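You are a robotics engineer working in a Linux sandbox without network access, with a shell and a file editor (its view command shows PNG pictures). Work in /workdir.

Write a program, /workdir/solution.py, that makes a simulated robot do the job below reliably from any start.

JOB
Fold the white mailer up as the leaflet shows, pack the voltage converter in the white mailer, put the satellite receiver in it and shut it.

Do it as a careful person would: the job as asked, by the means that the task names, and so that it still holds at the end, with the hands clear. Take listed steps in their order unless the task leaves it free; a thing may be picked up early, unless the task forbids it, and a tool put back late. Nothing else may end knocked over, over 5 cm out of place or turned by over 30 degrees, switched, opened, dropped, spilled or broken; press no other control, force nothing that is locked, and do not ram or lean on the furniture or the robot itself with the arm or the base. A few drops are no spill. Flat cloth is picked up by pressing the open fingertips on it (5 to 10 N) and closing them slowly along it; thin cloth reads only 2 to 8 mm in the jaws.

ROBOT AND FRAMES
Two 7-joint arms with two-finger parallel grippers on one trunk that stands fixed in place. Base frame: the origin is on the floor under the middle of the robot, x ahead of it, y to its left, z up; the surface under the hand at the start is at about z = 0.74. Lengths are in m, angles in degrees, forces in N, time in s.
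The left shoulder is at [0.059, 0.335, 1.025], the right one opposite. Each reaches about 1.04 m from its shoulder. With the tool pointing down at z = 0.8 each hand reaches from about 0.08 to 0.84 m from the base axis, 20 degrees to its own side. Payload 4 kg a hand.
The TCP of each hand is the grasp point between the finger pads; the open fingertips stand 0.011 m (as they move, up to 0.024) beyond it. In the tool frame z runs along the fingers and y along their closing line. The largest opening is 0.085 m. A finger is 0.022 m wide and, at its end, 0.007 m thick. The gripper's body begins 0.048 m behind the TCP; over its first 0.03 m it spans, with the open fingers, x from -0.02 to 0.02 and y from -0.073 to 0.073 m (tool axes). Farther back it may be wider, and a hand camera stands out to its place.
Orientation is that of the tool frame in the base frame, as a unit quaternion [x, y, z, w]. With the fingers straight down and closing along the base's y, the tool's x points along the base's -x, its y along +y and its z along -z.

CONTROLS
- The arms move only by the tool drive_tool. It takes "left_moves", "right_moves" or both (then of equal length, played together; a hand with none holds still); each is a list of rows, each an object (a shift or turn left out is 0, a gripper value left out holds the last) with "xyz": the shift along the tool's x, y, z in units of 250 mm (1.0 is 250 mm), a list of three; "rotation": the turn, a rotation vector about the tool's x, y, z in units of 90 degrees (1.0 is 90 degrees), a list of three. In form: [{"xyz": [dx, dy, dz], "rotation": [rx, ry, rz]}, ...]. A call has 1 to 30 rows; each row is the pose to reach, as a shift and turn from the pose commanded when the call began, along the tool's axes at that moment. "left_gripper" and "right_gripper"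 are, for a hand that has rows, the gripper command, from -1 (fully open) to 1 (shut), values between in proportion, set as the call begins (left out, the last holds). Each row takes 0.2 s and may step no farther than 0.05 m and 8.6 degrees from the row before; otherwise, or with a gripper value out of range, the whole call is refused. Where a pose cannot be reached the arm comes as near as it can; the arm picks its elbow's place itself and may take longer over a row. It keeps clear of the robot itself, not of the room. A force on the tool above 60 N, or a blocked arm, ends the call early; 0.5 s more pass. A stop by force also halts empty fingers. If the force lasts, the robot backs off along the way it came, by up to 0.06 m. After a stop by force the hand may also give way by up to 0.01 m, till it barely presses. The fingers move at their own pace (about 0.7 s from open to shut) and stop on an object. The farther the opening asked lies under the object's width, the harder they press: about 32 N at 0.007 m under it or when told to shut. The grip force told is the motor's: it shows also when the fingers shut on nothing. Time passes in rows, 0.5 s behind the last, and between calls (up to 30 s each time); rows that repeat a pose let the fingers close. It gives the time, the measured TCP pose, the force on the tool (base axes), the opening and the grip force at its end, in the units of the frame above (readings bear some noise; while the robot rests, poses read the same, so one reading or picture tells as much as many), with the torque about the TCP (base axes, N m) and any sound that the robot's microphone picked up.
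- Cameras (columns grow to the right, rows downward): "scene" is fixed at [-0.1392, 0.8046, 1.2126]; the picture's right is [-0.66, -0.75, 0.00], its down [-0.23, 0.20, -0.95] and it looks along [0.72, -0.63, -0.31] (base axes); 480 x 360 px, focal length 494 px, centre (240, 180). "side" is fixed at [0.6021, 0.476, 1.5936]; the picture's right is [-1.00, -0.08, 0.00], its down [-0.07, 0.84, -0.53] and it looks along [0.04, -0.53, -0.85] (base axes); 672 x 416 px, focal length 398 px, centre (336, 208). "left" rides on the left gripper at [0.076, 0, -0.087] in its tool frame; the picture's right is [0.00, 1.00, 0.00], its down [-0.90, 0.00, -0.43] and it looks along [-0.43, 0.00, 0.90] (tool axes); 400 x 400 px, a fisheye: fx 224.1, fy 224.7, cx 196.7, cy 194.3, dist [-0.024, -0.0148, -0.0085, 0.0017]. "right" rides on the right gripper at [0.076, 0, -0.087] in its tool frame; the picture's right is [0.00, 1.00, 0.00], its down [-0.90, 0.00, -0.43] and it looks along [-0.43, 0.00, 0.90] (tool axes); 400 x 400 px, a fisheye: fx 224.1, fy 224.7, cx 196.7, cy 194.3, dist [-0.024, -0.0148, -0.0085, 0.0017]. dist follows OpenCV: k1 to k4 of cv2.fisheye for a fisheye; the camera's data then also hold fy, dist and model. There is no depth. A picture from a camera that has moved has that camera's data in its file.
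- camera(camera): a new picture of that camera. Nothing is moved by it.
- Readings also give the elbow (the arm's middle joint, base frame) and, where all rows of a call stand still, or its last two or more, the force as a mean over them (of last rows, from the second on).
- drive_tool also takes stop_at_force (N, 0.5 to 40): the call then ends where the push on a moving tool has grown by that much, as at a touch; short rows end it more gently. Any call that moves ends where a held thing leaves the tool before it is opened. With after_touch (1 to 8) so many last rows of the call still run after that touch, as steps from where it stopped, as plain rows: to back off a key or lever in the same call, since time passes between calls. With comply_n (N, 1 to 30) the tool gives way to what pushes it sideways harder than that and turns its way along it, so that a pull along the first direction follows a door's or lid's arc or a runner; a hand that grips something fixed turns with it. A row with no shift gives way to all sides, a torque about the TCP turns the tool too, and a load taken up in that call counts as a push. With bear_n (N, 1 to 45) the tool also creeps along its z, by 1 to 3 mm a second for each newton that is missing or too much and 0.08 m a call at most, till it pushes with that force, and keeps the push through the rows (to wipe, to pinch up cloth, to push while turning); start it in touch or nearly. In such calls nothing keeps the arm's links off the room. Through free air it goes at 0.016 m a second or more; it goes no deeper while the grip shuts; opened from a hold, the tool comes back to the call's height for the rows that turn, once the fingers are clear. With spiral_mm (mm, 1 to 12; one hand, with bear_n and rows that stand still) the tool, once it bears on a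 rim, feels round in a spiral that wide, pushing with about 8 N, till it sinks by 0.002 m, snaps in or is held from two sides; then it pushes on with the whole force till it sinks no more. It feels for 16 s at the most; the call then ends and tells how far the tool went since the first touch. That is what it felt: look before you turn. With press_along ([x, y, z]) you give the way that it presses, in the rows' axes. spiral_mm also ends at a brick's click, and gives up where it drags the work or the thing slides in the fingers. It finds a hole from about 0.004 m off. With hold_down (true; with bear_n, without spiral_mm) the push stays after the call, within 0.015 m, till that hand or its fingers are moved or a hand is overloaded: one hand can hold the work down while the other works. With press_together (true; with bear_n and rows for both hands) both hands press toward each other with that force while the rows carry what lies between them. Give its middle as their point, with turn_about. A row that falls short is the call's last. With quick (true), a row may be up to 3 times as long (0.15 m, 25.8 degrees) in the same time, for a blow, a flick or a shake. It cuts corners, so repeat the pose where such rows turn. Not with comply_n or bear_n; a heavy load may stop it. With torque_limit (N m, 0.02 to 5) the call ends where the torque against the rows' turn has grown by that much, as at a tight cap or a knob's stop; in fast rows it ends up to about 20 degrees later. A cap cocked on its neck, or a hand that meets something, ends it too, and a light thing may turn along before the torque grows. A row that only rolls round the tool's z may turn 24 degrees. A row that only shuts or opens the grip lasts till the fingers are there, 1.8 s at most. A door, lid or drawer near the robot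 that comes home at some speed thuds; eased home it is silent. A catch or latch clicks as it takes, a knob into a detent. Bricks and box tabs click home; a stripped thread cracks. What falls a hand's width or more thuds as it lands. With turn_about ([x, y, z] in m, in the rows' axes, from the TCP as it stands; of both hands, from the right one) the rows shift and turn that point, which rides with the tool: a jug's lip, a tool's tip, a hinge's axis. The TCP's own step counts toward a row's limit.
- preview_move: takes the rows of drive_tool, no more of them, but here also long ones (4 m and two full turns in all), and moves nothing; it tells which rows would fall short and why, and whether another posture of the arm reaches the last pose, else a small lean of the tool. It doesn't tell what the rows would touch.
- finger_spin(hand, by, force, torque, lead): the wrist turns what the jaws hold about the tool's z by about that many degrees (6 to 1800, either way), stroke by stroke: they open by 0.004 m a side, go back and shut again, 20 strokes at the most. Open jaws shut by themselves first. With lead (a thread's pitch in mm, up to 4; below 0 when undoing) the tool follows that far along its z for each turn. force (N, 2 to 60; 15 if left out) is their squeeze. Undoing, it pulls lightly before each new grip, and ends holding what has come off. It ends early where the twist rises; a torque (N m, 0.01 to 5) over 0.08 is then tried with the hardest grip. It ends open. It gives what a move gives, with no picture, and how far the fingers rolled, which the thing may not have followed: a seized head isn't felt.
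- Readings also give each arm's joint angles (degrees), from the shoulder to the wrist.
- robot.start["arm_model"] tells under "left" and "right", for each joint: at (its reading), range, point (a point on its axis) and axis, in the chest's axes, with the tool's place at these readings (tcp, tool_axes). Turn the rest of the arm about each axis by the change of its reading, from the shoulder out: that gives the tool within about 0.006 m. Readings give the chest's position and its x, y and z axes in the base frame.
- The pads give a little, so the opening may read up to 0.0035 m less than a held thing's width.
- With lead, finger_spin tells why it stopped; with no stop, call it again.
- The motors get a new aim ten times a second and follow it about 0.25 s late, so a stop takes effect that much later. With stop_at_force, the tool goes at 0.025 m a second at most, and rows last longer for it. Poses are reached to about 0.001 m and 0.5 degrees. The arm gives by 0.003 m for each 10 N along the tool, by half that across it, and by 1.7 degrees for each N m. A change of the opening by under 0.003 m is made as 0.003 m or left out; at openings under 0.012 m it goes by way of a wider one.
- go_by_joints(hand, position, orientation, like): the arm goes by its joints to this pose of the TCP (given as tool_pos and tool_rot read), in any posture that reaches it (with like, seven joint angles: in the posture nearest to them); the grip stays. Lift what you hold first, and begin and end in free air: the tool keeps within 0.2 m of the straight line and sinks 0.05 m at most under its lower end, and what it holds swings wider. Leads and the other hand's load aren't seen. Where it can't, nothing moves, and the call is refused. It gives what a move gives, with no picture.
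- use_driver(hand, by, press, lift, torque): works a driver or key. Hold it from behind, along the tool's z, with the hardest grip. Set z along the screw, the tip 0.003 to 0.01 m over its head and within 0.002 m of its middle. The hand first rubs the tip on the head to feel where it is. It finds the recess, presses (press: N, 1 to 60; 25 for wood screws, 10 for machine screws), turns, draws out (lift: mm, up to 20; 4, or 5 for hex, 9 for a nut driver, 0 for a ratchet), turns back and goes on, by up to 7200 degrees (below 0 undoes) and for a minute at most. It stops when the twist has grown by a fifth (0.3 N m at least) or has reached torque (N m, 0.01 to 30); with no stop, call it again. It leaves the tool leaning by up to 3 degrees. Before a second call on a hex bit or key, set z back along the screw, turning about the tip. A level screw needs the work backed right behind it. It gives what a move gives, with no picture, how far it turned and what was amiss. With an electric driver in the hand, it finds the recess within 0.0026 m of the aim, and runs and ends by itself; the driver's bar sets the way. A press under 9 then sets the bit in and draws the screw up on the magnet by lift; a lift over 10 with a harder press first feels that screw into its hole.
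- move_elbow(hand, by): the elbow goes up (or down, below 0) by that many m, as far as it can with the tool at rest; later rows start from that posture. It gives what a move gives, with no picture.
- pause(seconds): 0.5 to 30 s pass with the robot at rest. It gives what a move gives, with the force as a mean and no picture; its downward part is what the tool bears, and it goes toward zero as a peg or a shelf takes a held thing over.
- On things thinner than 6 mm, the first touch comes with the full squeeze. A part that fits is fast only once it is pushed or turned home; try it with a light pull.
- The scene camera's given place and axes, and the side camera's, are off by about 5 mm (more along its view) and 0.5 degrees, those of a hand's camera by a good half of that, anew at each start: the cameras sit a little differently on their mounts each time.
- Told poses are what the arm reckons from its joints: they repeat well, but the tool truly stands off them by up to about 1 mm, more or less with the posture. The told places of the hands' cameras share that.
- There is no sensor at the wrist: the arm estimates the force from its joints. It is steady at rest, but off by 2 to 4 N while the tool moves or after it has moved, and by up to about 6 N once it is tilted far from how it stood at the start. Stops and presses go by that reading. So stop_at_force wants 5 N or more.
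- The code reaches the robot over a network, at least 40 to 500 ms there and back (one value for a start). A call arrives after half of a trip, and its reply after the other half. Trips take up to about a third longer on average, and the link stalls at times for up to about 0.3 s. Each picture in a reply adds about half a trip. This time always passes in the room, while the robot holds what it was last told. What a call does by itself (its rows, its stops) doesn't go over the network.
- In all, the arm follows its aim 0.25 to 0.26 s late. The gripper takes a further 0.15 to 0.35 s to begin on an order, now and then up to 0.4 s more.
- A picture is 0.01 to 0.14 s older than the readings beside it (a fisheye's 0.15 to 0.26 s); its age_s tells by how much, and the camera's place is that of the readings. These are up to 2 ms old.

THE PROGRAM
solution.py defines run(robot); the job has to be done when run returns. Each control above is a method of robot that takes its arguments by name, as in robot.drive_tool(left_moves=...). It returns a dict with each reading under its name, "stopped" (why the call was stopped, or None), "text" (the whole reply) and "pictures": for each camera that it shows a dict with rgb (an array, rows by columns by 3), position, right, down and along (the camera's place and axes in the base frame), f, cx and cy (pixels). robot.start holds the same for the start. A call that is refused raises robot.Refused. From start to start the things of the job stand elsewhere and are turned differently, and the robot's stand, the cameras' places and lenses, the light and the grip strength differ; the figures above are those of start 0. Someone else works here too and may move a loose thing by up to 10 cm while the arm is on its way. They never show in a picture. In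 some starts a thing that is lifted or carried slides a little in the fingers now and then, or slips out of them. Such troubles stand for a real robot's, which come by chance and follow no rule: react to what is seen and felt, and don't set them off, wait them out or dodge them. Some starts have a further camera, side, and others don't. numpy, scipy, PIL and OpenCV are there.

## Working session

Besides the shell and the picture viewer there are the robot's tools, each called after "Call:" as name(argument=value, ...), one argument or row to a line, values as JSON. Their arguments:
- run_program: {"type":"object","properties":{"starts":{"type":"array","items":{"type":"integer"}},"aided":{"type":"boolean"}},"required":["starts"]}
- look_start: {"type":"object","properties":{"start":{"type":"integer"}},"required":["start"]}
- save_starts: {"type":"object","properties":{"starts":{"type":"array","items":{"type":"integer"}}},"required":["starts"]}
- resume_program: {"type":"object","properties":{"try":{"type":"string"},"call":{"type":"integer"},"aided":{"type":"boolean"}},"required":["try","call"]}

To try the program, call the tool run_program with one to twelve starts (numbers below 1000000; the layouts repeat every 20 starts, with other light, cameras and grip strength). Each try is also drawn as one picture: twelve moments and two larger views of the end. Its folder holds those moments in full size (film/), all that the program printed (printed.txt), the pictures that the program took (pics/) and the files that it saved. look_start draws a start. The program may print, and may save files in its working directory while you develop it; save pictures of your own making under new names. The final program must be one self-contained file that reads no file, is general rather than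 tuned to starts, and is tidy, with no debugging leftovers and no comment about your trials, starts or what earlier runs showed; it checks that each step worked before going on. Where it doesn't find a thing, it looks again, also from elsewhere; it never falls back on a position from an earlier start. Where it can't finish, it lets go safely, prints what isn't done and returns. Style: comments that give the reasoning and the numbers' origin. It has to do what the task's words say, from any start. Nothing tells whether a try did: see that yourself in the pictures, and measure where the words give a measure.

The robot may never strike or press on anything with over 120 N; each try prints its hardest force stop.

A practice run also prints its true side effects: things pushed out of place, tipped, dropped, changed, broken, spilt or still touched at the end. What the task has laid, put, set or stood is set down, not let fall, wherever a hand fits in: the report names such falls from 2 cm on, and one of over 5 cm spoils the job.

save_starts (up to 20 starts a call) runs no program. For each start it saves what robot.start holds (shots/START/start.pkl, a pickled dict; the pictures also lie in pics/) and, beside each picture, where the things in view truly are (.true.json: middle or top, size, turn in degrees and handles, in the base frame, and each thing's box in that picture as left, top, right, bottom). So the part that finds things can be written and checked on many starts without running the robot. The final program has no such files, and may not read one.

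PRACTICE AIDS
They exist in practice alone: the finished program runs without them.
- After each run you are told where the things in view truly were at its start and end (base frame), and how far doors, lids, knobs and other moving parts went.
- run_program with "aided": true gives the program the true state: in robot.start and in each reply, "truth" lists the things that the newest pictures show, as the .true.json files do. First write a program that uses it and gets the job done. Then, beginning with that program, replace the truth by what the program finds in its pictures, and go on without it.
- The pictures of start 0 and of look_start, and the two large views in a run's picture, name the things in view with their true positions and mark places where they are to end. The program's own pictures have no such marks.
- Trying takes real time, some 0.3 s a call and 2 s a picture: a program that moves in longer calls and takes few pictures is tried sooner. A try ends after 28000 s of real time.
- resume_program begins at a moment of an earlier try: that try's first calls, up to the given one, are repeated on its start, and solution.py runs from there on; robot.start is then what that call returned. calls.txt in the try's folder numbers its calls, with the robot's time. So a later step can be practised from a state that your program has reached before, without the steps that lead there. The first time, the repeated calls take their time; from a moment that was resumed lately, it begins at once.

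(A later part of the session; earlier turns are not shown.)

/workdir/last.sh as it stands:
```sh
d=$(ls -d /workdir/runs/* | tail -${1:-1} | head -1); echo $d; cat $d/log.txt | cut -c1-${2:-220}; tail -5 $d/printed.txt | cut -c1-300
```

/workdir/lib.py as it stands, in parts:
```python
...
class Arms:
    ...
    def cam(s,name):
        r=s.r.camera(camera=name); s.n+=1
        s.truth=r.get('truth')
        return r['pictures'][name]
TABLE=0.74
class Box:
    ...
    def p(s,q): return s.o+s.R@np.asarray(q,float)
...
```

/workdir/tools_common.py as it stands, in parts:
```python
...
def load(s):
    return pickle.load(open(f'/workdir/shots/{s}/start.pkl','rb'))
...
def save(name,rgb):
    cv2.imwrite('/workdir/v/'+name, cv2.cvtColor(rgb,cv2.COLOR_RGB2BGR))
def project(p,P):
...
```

Call:
run_program(
  starts=[11],
  aided=true,
)

```text
start 11: the program ran to its end; ended at 82 s after 28 calls; force stops 0; side effects: pm box is still touched; picture: runs/021_start11/film.png
truly, at the start (base frame, m): white mailer middle [0.379, 0.042, 0.741], turned -94.0 degrees; voltage converter middle [0.43, -0.269, 0.761], turned -129.0 degrees; white mailer inside top [0.383, 0.041, 0.743], turned -94.0 degrees; satellite receiver middle [0.503, -0.328, 0.761], turned -129.0 degrees; white mailer back wall middle [0.463, 0.036, 0.741], turned to -0.0 degrees (shut 90.0, open 0.0); white mailer left back ear middle [0.469, 0.15, 0.741], turned to 0.0 degrees (shut 90.0, open 0.0); white mailer lid middle [0.546, 0.031, 0.741], turned to -0.0 degrees (shut 90.0, open 0.0); small work board middle [0.467, -0.298, 0.746], turned -129.0 degrees; white mailer left lid wing middle [0.553, 0.135, 0.741], turned to 0.0 degrees (shut 90.0, open 0.0); white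 mailer left outer wall middle [0.387, 0.165, 0.741], turned to -0.0 degrees (shut 90.0, open 0.0); white mailer right back ear middle [0.454, -0.077, 0.741], turned to 0.0 degrees (shut 90.0, open 0.0); white mailer left wall top middle [0.389, 0.199, 0.741], turned to 0.0 degrees (shut 90.0, open 0.0); white mailer right lid wing middle [0.539, -0.074, 0.741], turned to 0.0 degrees (shut 90.0, open 0.0); white mailer front wall middle [0.295, 0.047, 0.741], turned to 0.0 degrees (shut 90.0, open 0.0); white mailer right outer wall middle [0.371, -0.082, 0.741], turned to -0.0 degrees (shut 90.0, open 0.0); white mailer tuck flap middle [0.625, 0.025, 0.741], turned to -0.0 degrees (shut 90.0, open 0.0)
truly, at the end (base frame, m): white mailer middle [0.38, 0.043, 0.741], turned -94.0 degrees; voltage converter middle [0.43, -0.269, 0.761], turned -129.0 degrees; white mailer inside top [0.384, 0.042, 0.743], turned -94.0 degrees; satellite receiver middle [0.503, -0.328, 0.761], turned -129.0 degrees; white mailer front wall middle [0.321, 0.047, 0.771], turned to 80.5 degrees (shut 90.0, open 0.0); white mailer back wall middle [0.464, 0.037, 0.742], turned to 0.0 degrees (shut 90.0, open 0.0); white mailer left front ear middle [0.316, 0.157, 0.768], turned to -34.5 degrees (shut 90.0, open 0.0); white mailer right outer wall middle [0.371, -0.081, 0.741], turned to 0.0 degrees (shut 90.0, open 0.0); white mailer right back ear middle [0.455, -0.077, 0.742], turned to 0.0 degrees (shut 90.0, open 0.0); white mailer right front ear middle [0.3, -0.062, 0.768], turned to -34.5 degrees (shut 90.0, open 0.0); white mailer right wall top middle [0.369, -0.115, 0.742], turned to -0.0 degrees (shut 90.0, open 0.0); white mailer left outer wall middle [0.388, 0.166, 0.742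], turned to 0.0 degrees (shut 90.0, open 0.0); white mailer lid middle [0.547, 0.031, 0.742], turned to -0.0 degrees (shut 90.0, open 0.0); white mailer right lid wing middle [0.54, -0.073, 0.742], turned to 0.0 degrees (shut 90.0, open 0.0); white mailer left wall top middle [0.391, 0.2, 0.742], turned to -0.0 degrees (shut 90.0, open 0.0); white mailer right inner wall middle [0.367, -0.148, 0.742], turned to -0.0 degrees (shut 90.0, open 0.0)
truly, parts that move: white mailer back wall turns from 90 (shut) to 0 (open) degrees: -0 at the start, -0 to -0 on the way, 0 at the end; white mailer left back ear turns from 90 (shut) to 0 (open) degrees: 0 at the start, 0 to 0 on the way, 0 at the end; white mailer lid turns from 90 (shut) to 0 (open) degrees: -0 at the start, -0 to -0 on the way, -0 at the end; white mailer left lid wing turns from 90 (shut) to 0 (open) degrees: 0 at the start, 0 to 0 on the way, 0 at the end; white mailer left outer wall turns from 90 (shut) to 0 (open) degrees: -0 at the start, -0 to -0 on the way, 0 at the end; white mailer right back ear turns from 90 (shut) to 0 (open) degrees: 0 at the start, 0 to 0 on the way, 0 at the end; white mailer left wall top turns from 90 (shut) to 0 (open) degrees: 0 at the start, 0 to 0 on the way, -0 at the end; white mailer right lid wing turns from 90 (shut) to 0 (open) degrees: 0 at the start, 0 to 0 on the way, 0 at the end
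```

```bash
cd /workdir; ./last.sh
```

```text
/workdir/runs/021_start11
goto right [-8.0, 17.0, -25.0, 97.0, 8.0, 68.0, -19.0] [-6.8, 16.7, -23.8, 97.1, 7.3, 67.8, -19.1] 7.4 [-0.3 -0.2  0.2]
travel {'left': -266, 'right': 4} 11.6 [[94.0, 47.0, 101.0, 126.0, -50.0, 71.0, -55.0], [-22.0, 33.0, -46.0, 124.0, -29.0, 21.0, 7.0]]
[3] above t=13.0  l:F=[0.6, 0.2, 0.4] e=[-0.5, -0.1, -0.5] r:F=[-0.4, -0.7, 2.1] e=[0.3, 0.8, -0.4] M[0.379, 0.042, 0.741] -94.0 tilt0
[5] hold t=16.1  l:F=[1.0, 0.0, 0.5] e=[-0.6, -0.0, -0.1] r:F=[-4.4, -8.5, 44.5] e=[0.0, 0.0, 0.0] M[0.379, 0.042, 0.741] -94.0 tilt0
[6] push tip=[-28.0, -114.4, -0.2] F=[1.0, -7.5, 4.6] M[0.379, 0.042, 0.741] -94.0 tilt0
[7] rise tip=[-28.2, -113.1, 10.4] F=[-0.1, -8.0, 0.1] M[0.379, 0.042, 0.741] -94.0 tilt0 FW=10.0
[8] rise tip=[-28.7, -100.9, 37.2] F=[-1.9, -8.6, 2.0] M[0.379, 0.042, 0.741] -94.0 tilt0 FW=37.6
[9] off tip=[-28.1, -122.6, 4.0] F=[0.3, 0.3, 1.5] M[0.379, 0.042, 0.741] -94.0 tilt0 FW=15.1
[10] fold 90 tip=[-28.2, -57.2, 49.7] F=[0.0, -3.2, -1.7] M[0.379, 0.042, 0.741] -94.0 tilt0 FW=87.2
[11]    free tip=[-27.8, -119.9, 25.5] F=[-0.0, 0.7, 1.1] M[0.379, 0.042, 0.741] -94.0 tilt0 FW=42.4
[12] fold 90 tip=[-27.7, -55.9, 50.3] F=[-0.4, -2.9, -2.1] M[0.38, 0.042, 0.741] -94.0 tilt0 FW=88.8
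[13]    free tip=[-28.2, -119.3, 25.7] F=[-0.3, 1.0, 0.5] M[0.38, 0.042, 0.741] -94.0 tilt0 FW=45.1
[14] fold 120 tip=[-27.9, -31.1, 45.8] F=[1.0, -2.3, 2.2] M[0.38, 0.042, 0.741] -94.0 tilt0 FW=116.9
[15]    free tip=[-28.2, -119.7, 25.4] F=[0.2, 0.4, 1.3] M[0.38, 0.042, 0.741] -94.0 tilt0 FW=58.2
[16] rev 35 tip=[-28.2, -178.4, 29.4] F=[0.0, 1.4, 2.0] M[0.38, 0.042, 0.741] -94.0 tilt0 FW=38.4
[17]    free tip=[-28.3, -145.0, 48.2] F=[0.2, 0.9, 0.9] M[0.38, 0.042, 0.741] -94.0 tilt0 FW=44.4
[18] rev 5 tip=[-28.4, -187.3, 4.7] F=[0.2, 0.5, 1.6] M[0.38, 0.042, 0.741] -94.0 tilt0 FW=8.2
[19]    free tip=[-28.1, -145.5, 48.8] F=[0.7, -1.0, 0.4] M[0.38, 0.042, 0.741] -94.0 tilt0 FW=29.4
[21] fold 90 tip=[-28.4, -55.5, 50.0] F=[-0.0, -2.7, -1.1] M[0.38, 0.042, 0.741] -94.0 tilt0 FW=89.1
[22]    free tip=[-27.2, -119.7, 25.3] F=[0.1, 1.8, 1.4] M[0.38, 0.042, 0.741] -94.0 tilt0 FW=43.1
[23] fold 135 tip=[-28.0, -20.6, 39.0] F=[-0.6, -1.3, 3.0] M[0.38, 0.042, 0.741] -94.0 tilt0 FW=131.2
[24]    free tip=[-27.8, -119.2, 25.2] F=[-0.0, 1.5, 0.9] M[0.38, 0.043, 0.741] -94.0 tilt0 FW=66.1
[25] fold 172 tip=[-27.7, -7.2, 22.4] F=[-1.6, -7.8, 20.2] M[0.38, 0.043, 0.741] -94.0 tilt0 FW=155.1 RFE=-54.0 LFE=-54.0
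[26]    free tip=[-28.0, -119.3, 25.4] F=[0.9, 0.3, 0.7] M[0.38, 0.043, 0.741] -94.0 tilt0 FW=80.5 LFE=-34.5 RFE=-34.5
[26] pause tip=[-28.2, -118.8, 25.2] F=[1.0, 0.6, 0.5] M[0.38, 0.043, 0.741] -94.0 tilt0 FW=80.5 LFE=-34.5 RFE=-34.5
```

```bash
cd /workdir; cat > t2.py <<'E'
from tools_common import *
tiles=[]
S=380
for i in range(20):
    s=load(i); p=s['pictures']['side']
    ys=np.arange(0.62,-0.55,-1/S); xs=np.arange(1.05,0.1,-1/S)
    Y,X=np.meshgrid(ys,xs); uv=project(p,np.stack([X,Y,np.full_like(X,0.74)],-1)).astype(np.float32)
    im=cv2.remap(p['rgb'],uv[...,0],uv[...,1],cv2.INTER_LINEAR)
    for x in np.arange(0.2,1.01,0.2): cv2.line(im,(0,int((1.05-x)*S)),(6,int((1.05-x)*S)),(0,255,255),2)
    cv2.line(im,(int(0.62*S),0),(int(0.62*S),im.shape[0]),(0,255,255),1)
    cv2.putText(im,str(i),(10,25),0,0.8,(255,255,0),2); tiles.append(im)
for k in range(2):
    t=tiles[k*10:k*10+10]+[np.zeros_like(tiles[0])]*2
    save(f'top{k}.png',np.vstack([np.hstack(t[r*4:r*4+4]) for r in range(3)]))
E
python3 t2.py
```

```text
(no output)
```

View /workdir/v/top0.png

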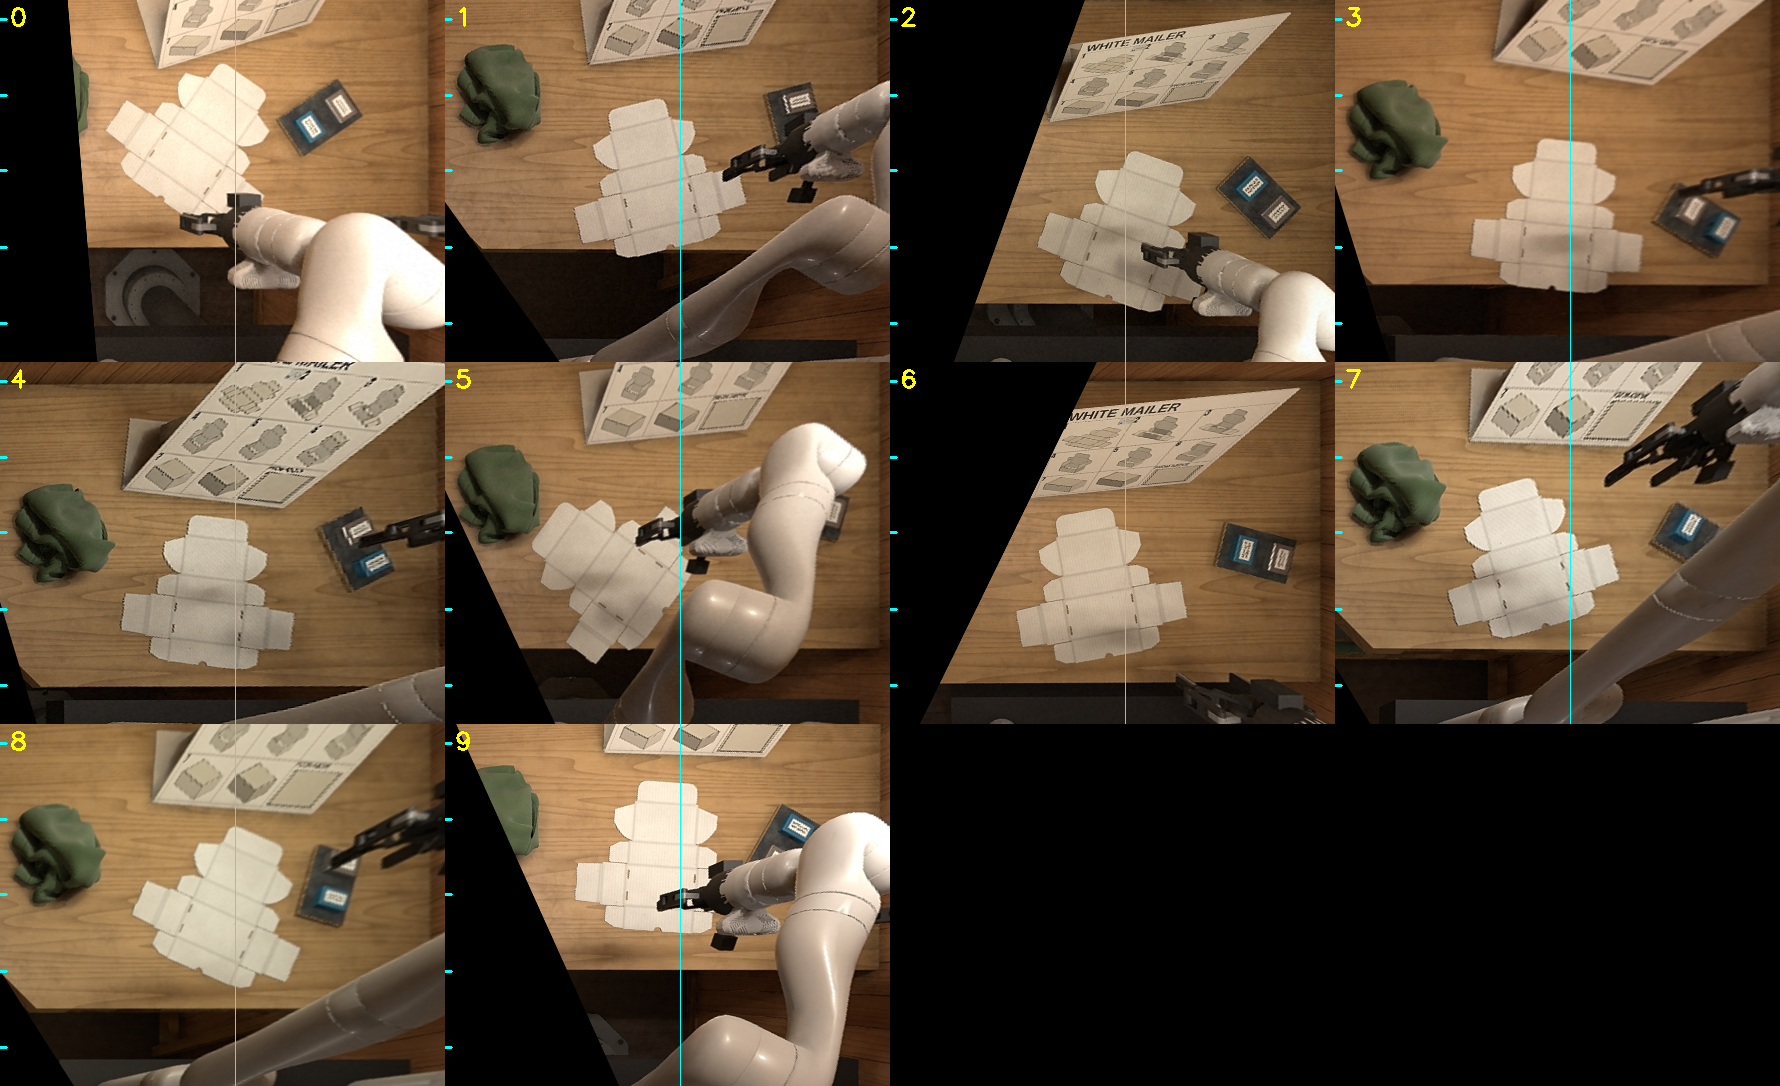

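View /workdir/v/top1.png

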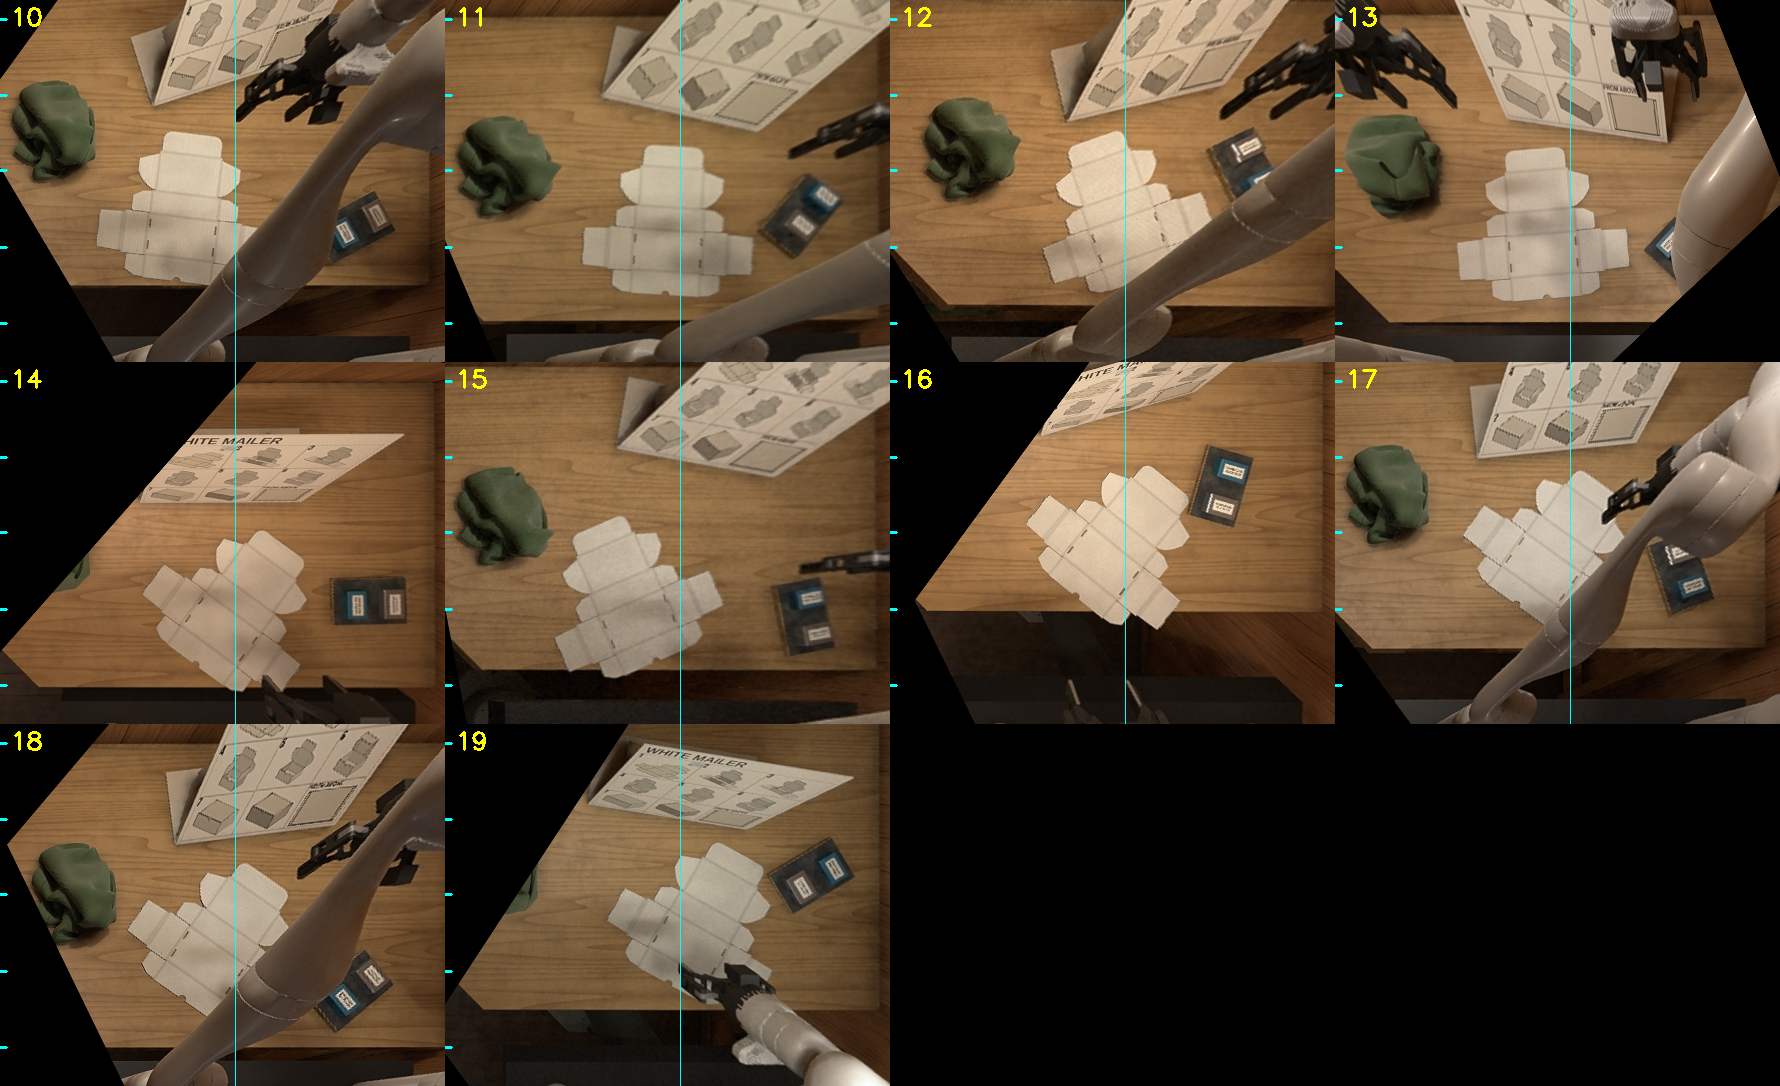

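```bash
cd /workdir && ls && cat lib.py && cat exp.py && cat last.sh
```

```text
exp.py
geo.py
last.sh
lib.py
log.txt
model.py
ov.py
pics
plan.py
poses.pkl
runs
shots
solution.py
start0
t1.py
t2.py
tools_common.py
v
import numpy as np, cv2, pickle
from scipy.spatial.transform import Rotation as Rot, Slerp
np.set_printoptions(precision=4,suppress=True,linewidth=200)
HANDS=('left','right')
def unit(v):
    v=np.asarray(v,float); return v/np.linalg.norm(v)
def frame(z,x):
    z=unit(z); x=np.asarray(x,float); x=unit(x-z*(x@z)); return np.stack([x,np.cross(z,x),z],1)
def rot(axis,deg):
    return Rot.from_rotvec(unit(axis)*np.radians(deg)).as_matrix()
class Arms:
    def __init__(s,robot):
        s.r=robot; s.last=robot.start; s.cmd={}; s.n=0
        for h in HANDS: s.sync(h)
    def pose(s,h):
        return np.array(s.last[h+'_tool_pos']),Rot.from_quat(s.last[h+'_tool_rot']).as_matrix()
    def sync(s,h): s.cmd[h]=s.pose(h)
    def force(s,h): return np.array(s.last[h+'_ft_force'])
    def show(s,tag=''):
        L=s.last
        print(f"[{s.n}] {tag} t={L['time_s']} stop={L['stopped']}", *[f"\n     {h[0]} p={np.array(L[h+'_tool_pos'])} err={(np.array(L[h+'_tool_pos'])-s.cmd[h][0])*1000} F={L[h+'_ft_force']} w={L[h+'_grip_width']} q={L[h+'_joint angles']}" for h in HANDS])
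        for l in L['text'].split('\n'):
            if not (l.startswith(('left_','right_','time_s','chest'))): print('     >',l)
    def path(s,paths,step=0.04,turn=8.0):
        n=max(len(p) for p in paths.values())
        cur={h:s.cmd[h] for h in paths}; out={h:[] for h in paths}
        for i in range(n):
            nxt={h:paths[h][min(i,len(paths[h])-1)] for h in paths}
            k=1
            for h in paths:
                k=max(k,int(np.ceil(np.linalg.norm(nxt[h][0]-cur[h][0])/step-1e-6)),int(np.ceil(np.degrees(Rot.from_matrix(cur[h][1].T@nxt[h][1]).magnitude())/turn-1e-6)))
            for h in paths:
                rv=Rot.from_matrix(cur[h][1].T@nxt[h][1]).as_rotvec()
                for j in range(1,k+1):
                    out[h].append((cur[h][0]+(nxt[h][0]-cur[h][0])*j/k,cur[h][1]@Rot.from_rotvec(rv*j/k).as_matrix()))
            cur=nxt
        return out
    def rows(s,h,poses):
        p0,R0=s.cmd[h]
        return [{'xyz':(R0.T@(p-p0)/0.25).tolist(),'rotation':(Rot.from_matrix(R0.T@R).as_rotvec()/(np.pi/2)).tolist()} for p,R in poses]
    def move(s,left=None,right=None,step=0.04,turn=8.0,grip=None,**kw):
        paths={h:p for h,p in (('left',left),('right',right)) if p is not None}
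        out=s.path(paths,step,turn); n=len(next(iter(out.values())))
        for a in range(0,n,30):
            args=dict(kw)
            for h in out:
                args[h+'_moves']=s.rows(h,out[h][a:a+30])
                if grip and h in grip and a==0: args[h+'_gripper']=1-2*grip[h]/0.085
            s.last=s.r.drive_tool(**args); s.n+=1
            if 'out of reach' in s.last['text'] or 'short by' in s.last['text']:
                brief(s,'SHORT'); print(s.last['left_joint angles'],s.last['right_joint angles']); raise SystemExit
            if s.last['stopped'] or 'bear_n' in kw:
                for h in (HANDS if s.last['stopped'] else out): s.sync(h)
                if s.last['stopped']: return False
            else:
                for h in out: s.cmd[h]=out[h][a:a+30][-1]
        return True
    def cam(s,name):
        r=s.r.camera(camera=name); s.n+=1
        s.truth=r.get('truth')
        return r['pictures'][name]
TABLE=0.74
class Box:
    def __init__(s,x,y,yaw):
        s.o=np.array([x,y,TABLE]); s.R=rot([0,0,1],yaw); s.yaw=yaw
    def p(s,q): return s.o+s.R@np.asarray(q,float)
    def inv(s,p): return s.R.T@(np.asarray(p)-s.o)
    def pose(s,q,R,tip=(0,0,0.024)):
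        Rw=s.R@R
        return s.p(q)-Rw@np.asarray(tip,float),Rw
def truebox(tr):
    t={x['name']:x for x in tr}
    m=t['white mailer']; return Box(m['centre'][0],m['centre'][1],m['yaw'])
def angles(tr):
    out=[]
    for t in tr or []:
        if t['name']=='white mailer': out.insert(0,f"M{t['centre']} {t['yaw']} tilt{t['tilt']}")
        if 'now' in t and abs(t['now'])>0.5: out.append(''.join(w[0] for w in t['name'].split()[2:]).upper()+f"={t['now']}")
    return ' '.join(out)
def brief(A,tag):
    L=A.last
    print(f"[{A.n}] {tag} t={L['time_s']} {'STOP ' if L['stopped'] else ''}",*[f"{h[0]}:F={L[h+'_ft_force']} e={np.round((np.array(L[h+'_tool_pos'])-A.cmd[h][0])*1000,1).tolist()}" for h in HANDS],angles(L.get('truth')))
    for l in L['text'].split('\n'):
        if not (l.startswith(('left_','right_','time_s','chest','left joints allow','right joints allow','truth')) or 'changed by as much' in l): print('     >',l[:300])
import builtins
_log=open('log.txt','w')
def print(*a,**k):
    builtins.print(*a,file=_log,flush=True)
def ang(A,name):
    for t in A.last.get('truth') or []:
        if t['name']=='white mailer '+name: return t['now']
def one(A,B,h,tag,tip=(0,0,0.024)):
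    p,R=A.pose(h)
    print(f"[{A.n}] {tag} {'STOP ' if A.last['stopped'] else ''}tip={np.round(B.inv(p+R@np.array(tip))*1000,1).tolist()} F={np.round(B.R.T@A.force(h),1).tolist()}",angles(A.last.get('truth')))
def tip_z(w):
    L=np.hypot(0.037,0.044); return 0.011+np.sqrt(L*L-(0.037-(0.0853-w)/2)**2)-0.044
def hold(A,B,h,q,R,tip,n=35,above=0.05):
    q=np.array(q,float)
    A.move(**{h:[B.pose(q+[0,0,above],R,tip),B.pose(q+[0,0,0.003],R,tip)]},grip=None)
    A.move(**{h:[A.cmd[h]]*8},bear_n=n,hold_down=True,press_along=(A.cmd[h][1].T@[0,0,-1]).tolist())
def sind(a): return np.sin(np.radians(a))
def cosd(a): return np.cos(np.radians(a))
def roll(A,**turns):
    n=int(np.ceil(max(abs(t) for t in turns.values())/23))
    args={h+'_moves':[{'rotation':[0,0,t*k/n/90]} for k in range(1,n+1)] for h,t in turns.items()}
    A.last=A.r.drive_tool(**args); A.n+=1
    for h,t in turns.items(): A.cmd[h]=(A.cmd[h][0],A.cmd[h][1]@rot([0,0,1],t))

class Arm:
    def __init__(s,start,h):
        m=start['arm_model'][h]; s.at=np.array(m['at']); s.rng=np.array(m['range']); s.pt=np.array(m['point'])+start['chest position']
        s.ax=np.array([unit(a) for a in m['axis']]); s.tcp=np.array(m['tcp'])+start['chest position']; s.R=Rot.from_matrix(np.array(m['tool_axes']).T).as_matrix()
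    def fk(s,q):
        R=np.eye(3); t=np.zeros(3); pts=[]; axs=[]
        for i in range(7):
            pts.append(R@s.pt[i]+t); axs.append(R@s.ax[i])
            Q=Rot.from_rotvec(s.ax[i]*np.radians(q[i]-s.at[i])).as_matrix()
            t=R@(s.pt[i]-Q@s.pt[i])+t; R=R@Q
        return R@s.tcp+t,R@s.R,np.array(pts),np.array(axs)
    def posture(s,p,R):
        q=np.array([0,35,-25,90,15,65,0.]); nom=q.copy()
        for k in range(25):
            p0,R0,pts,axs=s.fk(q)
            z=np.cross(R0[:,2],R[:,2]); J=np.r_[np.cross(axs,p0-pts).T,0.3*(np.eye(3)-np.outer(R0[:,2],R0[:,2]))@axs.T][:,:6]
            Ji=J.T@np.linalg.inv(J@J.T+1e-4*np.eye(6))
            g=np.zeros(6); g[2]=np.radians(nom[2]-q[2])
            dq=Ji@np.r_[p-p0,0.3*z]+(np.eye(6)-Ji@J)@g*(k<20)
            q[:6]+=np.degrees(dq)*min(1,0.4/max(np.abs(dq).max(),1e-9))
        p0,R0,pts,axs=s.fk(q)
        q[6]=np.degrees(Rot.from_matrix(R@R0.T).as_rotvec()@axs[6])
        if q[6]<-168: q[6]+=360
        return q
def goto(A,h,pose):
    q=Arm(A.r.start,h).posture(*pose)
    A.last=A.r.go_by_joints(hand=h,position=pose[0].tolist(),orientation=Rot.from_matrix(pose[1]).as_quat().tolist(),like=np.clip(q,-172,172).tolist()); A.n+=1
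    A.sync(h); print('goto',h,np.round(q).tolist(),A.last[h+'_joint angles'],A.last['time_s'],np.round((A.cmd[h][0]-pose[0])*1000,1))
def swing_twist(A,h,pose):
    p0,R0=A.cmd[h]; p1,R1=pose
    ax=np.cross(R0[:,2],R1[:,2]); n=np.linalg.norm(ax)
    sw=ax/max(n,1e-9)*np.arctan2(n,R0[:,2]@R1[:,2])
    D=(Rot.from_rotvec(sw).as_matrix()@R0).T@R1; tw=np.degrees(np.arctan2(D[1,0],D[0,0]))
    want=(Arm(A.r.start,h).posture(p1,R1)[6]-A.last[h+'_joint angles'][6])*(1 if h=='left' else -1)
    tw+=360*np.round((want-tw)/360)
    return sw,tw
def travel(A,grip=None,**goal):
    st={h:swing_twist(A,h,g) for h,g in goal.items()}
    n=int(np.ceil(max(max(np.linalg.norm(goal[h][0]-A.cmd[h][0])/0.045,np.hypot(np.degrees(np.linalg.norm(sw)),tw)/16) for h,(sw,tw) in st.items())+1e-6))
    paths={h:[(A.cmd[h][0]+(goal[h][0]-A.cmd[h][0])*k/n,Rot.from_rotvec(sw*k/n).as_matrix()@A.cmd[h][1]@rot([0,0,1],tw*k/n)) for k in range(1,n+1)] for h,(sw,tw) in st.items()}
    A.move(**paths,step=0.14,turn=25,quick=True,grip=grip)
    print('travel',{h:round(t) for h,(s,t) in st.items()},A.last['time_s'],[np.round(A.last[h+'_joint angles']).tolist() for h in goal])
def normal(A):
    for h in HANDS:
        q=A.last[h+'_joint angles']
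        if q[2]>10 or q[1]<0:
            goto(A,h,(np.array([0.45,0.25 if h=='left' else -0.25,1.0]),frame([0,0,-1],[1,0,0]) if q[6]<0 else A.cmd[h][1]))
def tipat(A,B,h,tip):
    p,R=A.pose(h); return B.inv(p+R@np.array(tip))
def run(robot):
    A=Arms(robot); B=truebox(robot.start['truth']); normal(A)
    H=rot([0,1,0],35)@frame([0,0,-1],[0,1,0]); ht=(0,0.0075,0.024)
    Y=frame([0,0,-1],[-1,0,0]); u=-0.028; L=0.0605; e=-0.1145; w=.085; push=0.0055
    R=rot([1,0,0],3)@Y; tip=(0.0,-w/2,tip_z(w))
    travel(A,left=B.pose([-0.12,-0.1,0.15],R,tip),right=B.pose([0.12,0.03,0.12],H,ht),grip={'right':0})
    A.move(left=[B.pose([u,e-0.006,0.03],R,tip)],right=[B.pose([0.03,0.03,0.03],H,ht)]); brief(A,'above')
    hold(A,B,'right',[0.03,0.03,0.003],H,ht,n=45,above=0.015); brief(A,'hold')
    z=-0.0012
    def T(v,z): return B.pose([u,v,z],R,tip)
    def lift(b,h=0.0): return T(e+push*cosd(b)+L-L*cosd(b),(L-push*0.5)*sind(b)-h)
    for k in range(3):
        A.move(left=[T(e-0.006,0.008),T(e-0.005,0.003),T(e-0.005,z),T(e-0.005,z)]+[T(e+x,z) for x in list(np.arange(-0.003,push,0.002))+[push]]); one(A,B,'left','push',tip)
        A.move(left=[lift(b) for b in list(np.arange(1,13,1))]); one(A,B,'left','rise',tip)
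        if ang(A,'front wall')>5: break
    else: return
    A.move(left=[lift(b) for b in list(range(14,41,2))]); one(A,B,'left','rise',tip)
    A.move(left=[lift(30),lift(20),T(e-0.008,0.02),T(e-0.008,0.004)],step=0.01); one(A,B,'left','off',tip)
    hv=e+L+0.001; h=0.012
    def arc(a,r=L-h): return T(hv-r*cosd(a)-0.0015*sind(a),0.0025+r*sind(a)-0.0015*cosd(a))
    def fw(a): return lift(a,h) if a<90 else arc(a)
    def fold(a0,amax):
        A.move(left=[fw(a) for a in list(range(a0,amax,6))+[amax]],step=0.008); one(A,B,'left',f'fold {amax}',tip)
        A.move(left=[fw(a) for a in range(amax,40,-15)]+[T(e-0.005,0.025)],step=0.015); one(A,B,'left','   free',tip)
    def rev(a,r=0.05): return T(hv-r*cosd(a)+0.0015*sind(a)-w,0.0015+r*sind(a)+0.0015*cosd(a)-0.003)
    def unfold(a0,amin):
        A.move(left=[rev(a) for a in list(range(a0,amin,-10))+[amin]],step=0.01); one(A,B,'left',f'rev {amin}',tip)
        A.move(left=[rev(a) for a in range(amin,a0,15)]+[rev(a0)],step=0.015); one(A,B,'left','   free',tip)
    fold(18,90); fold(42,90); fold(42,120)
    unfold(80,35); unfold(80,5)
    A.move(left=[T(e-0.008,0.03),T(e-0.008,0.004)],step=0.01)
    fold(18,90)
    fold(42,135); fold(60,172)
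    A.last=robot.pause(seconds=5); one(A,B,'left','pause',tip)
    A.cam('scene')
d=$(ls -d /workdir/runs/* | tail -${1:-1} | head -1); echo $d; cat $d/log.txt | cut -c1-${2:-220}; tail -5 $d/printed.txt | cut -c1-300
```

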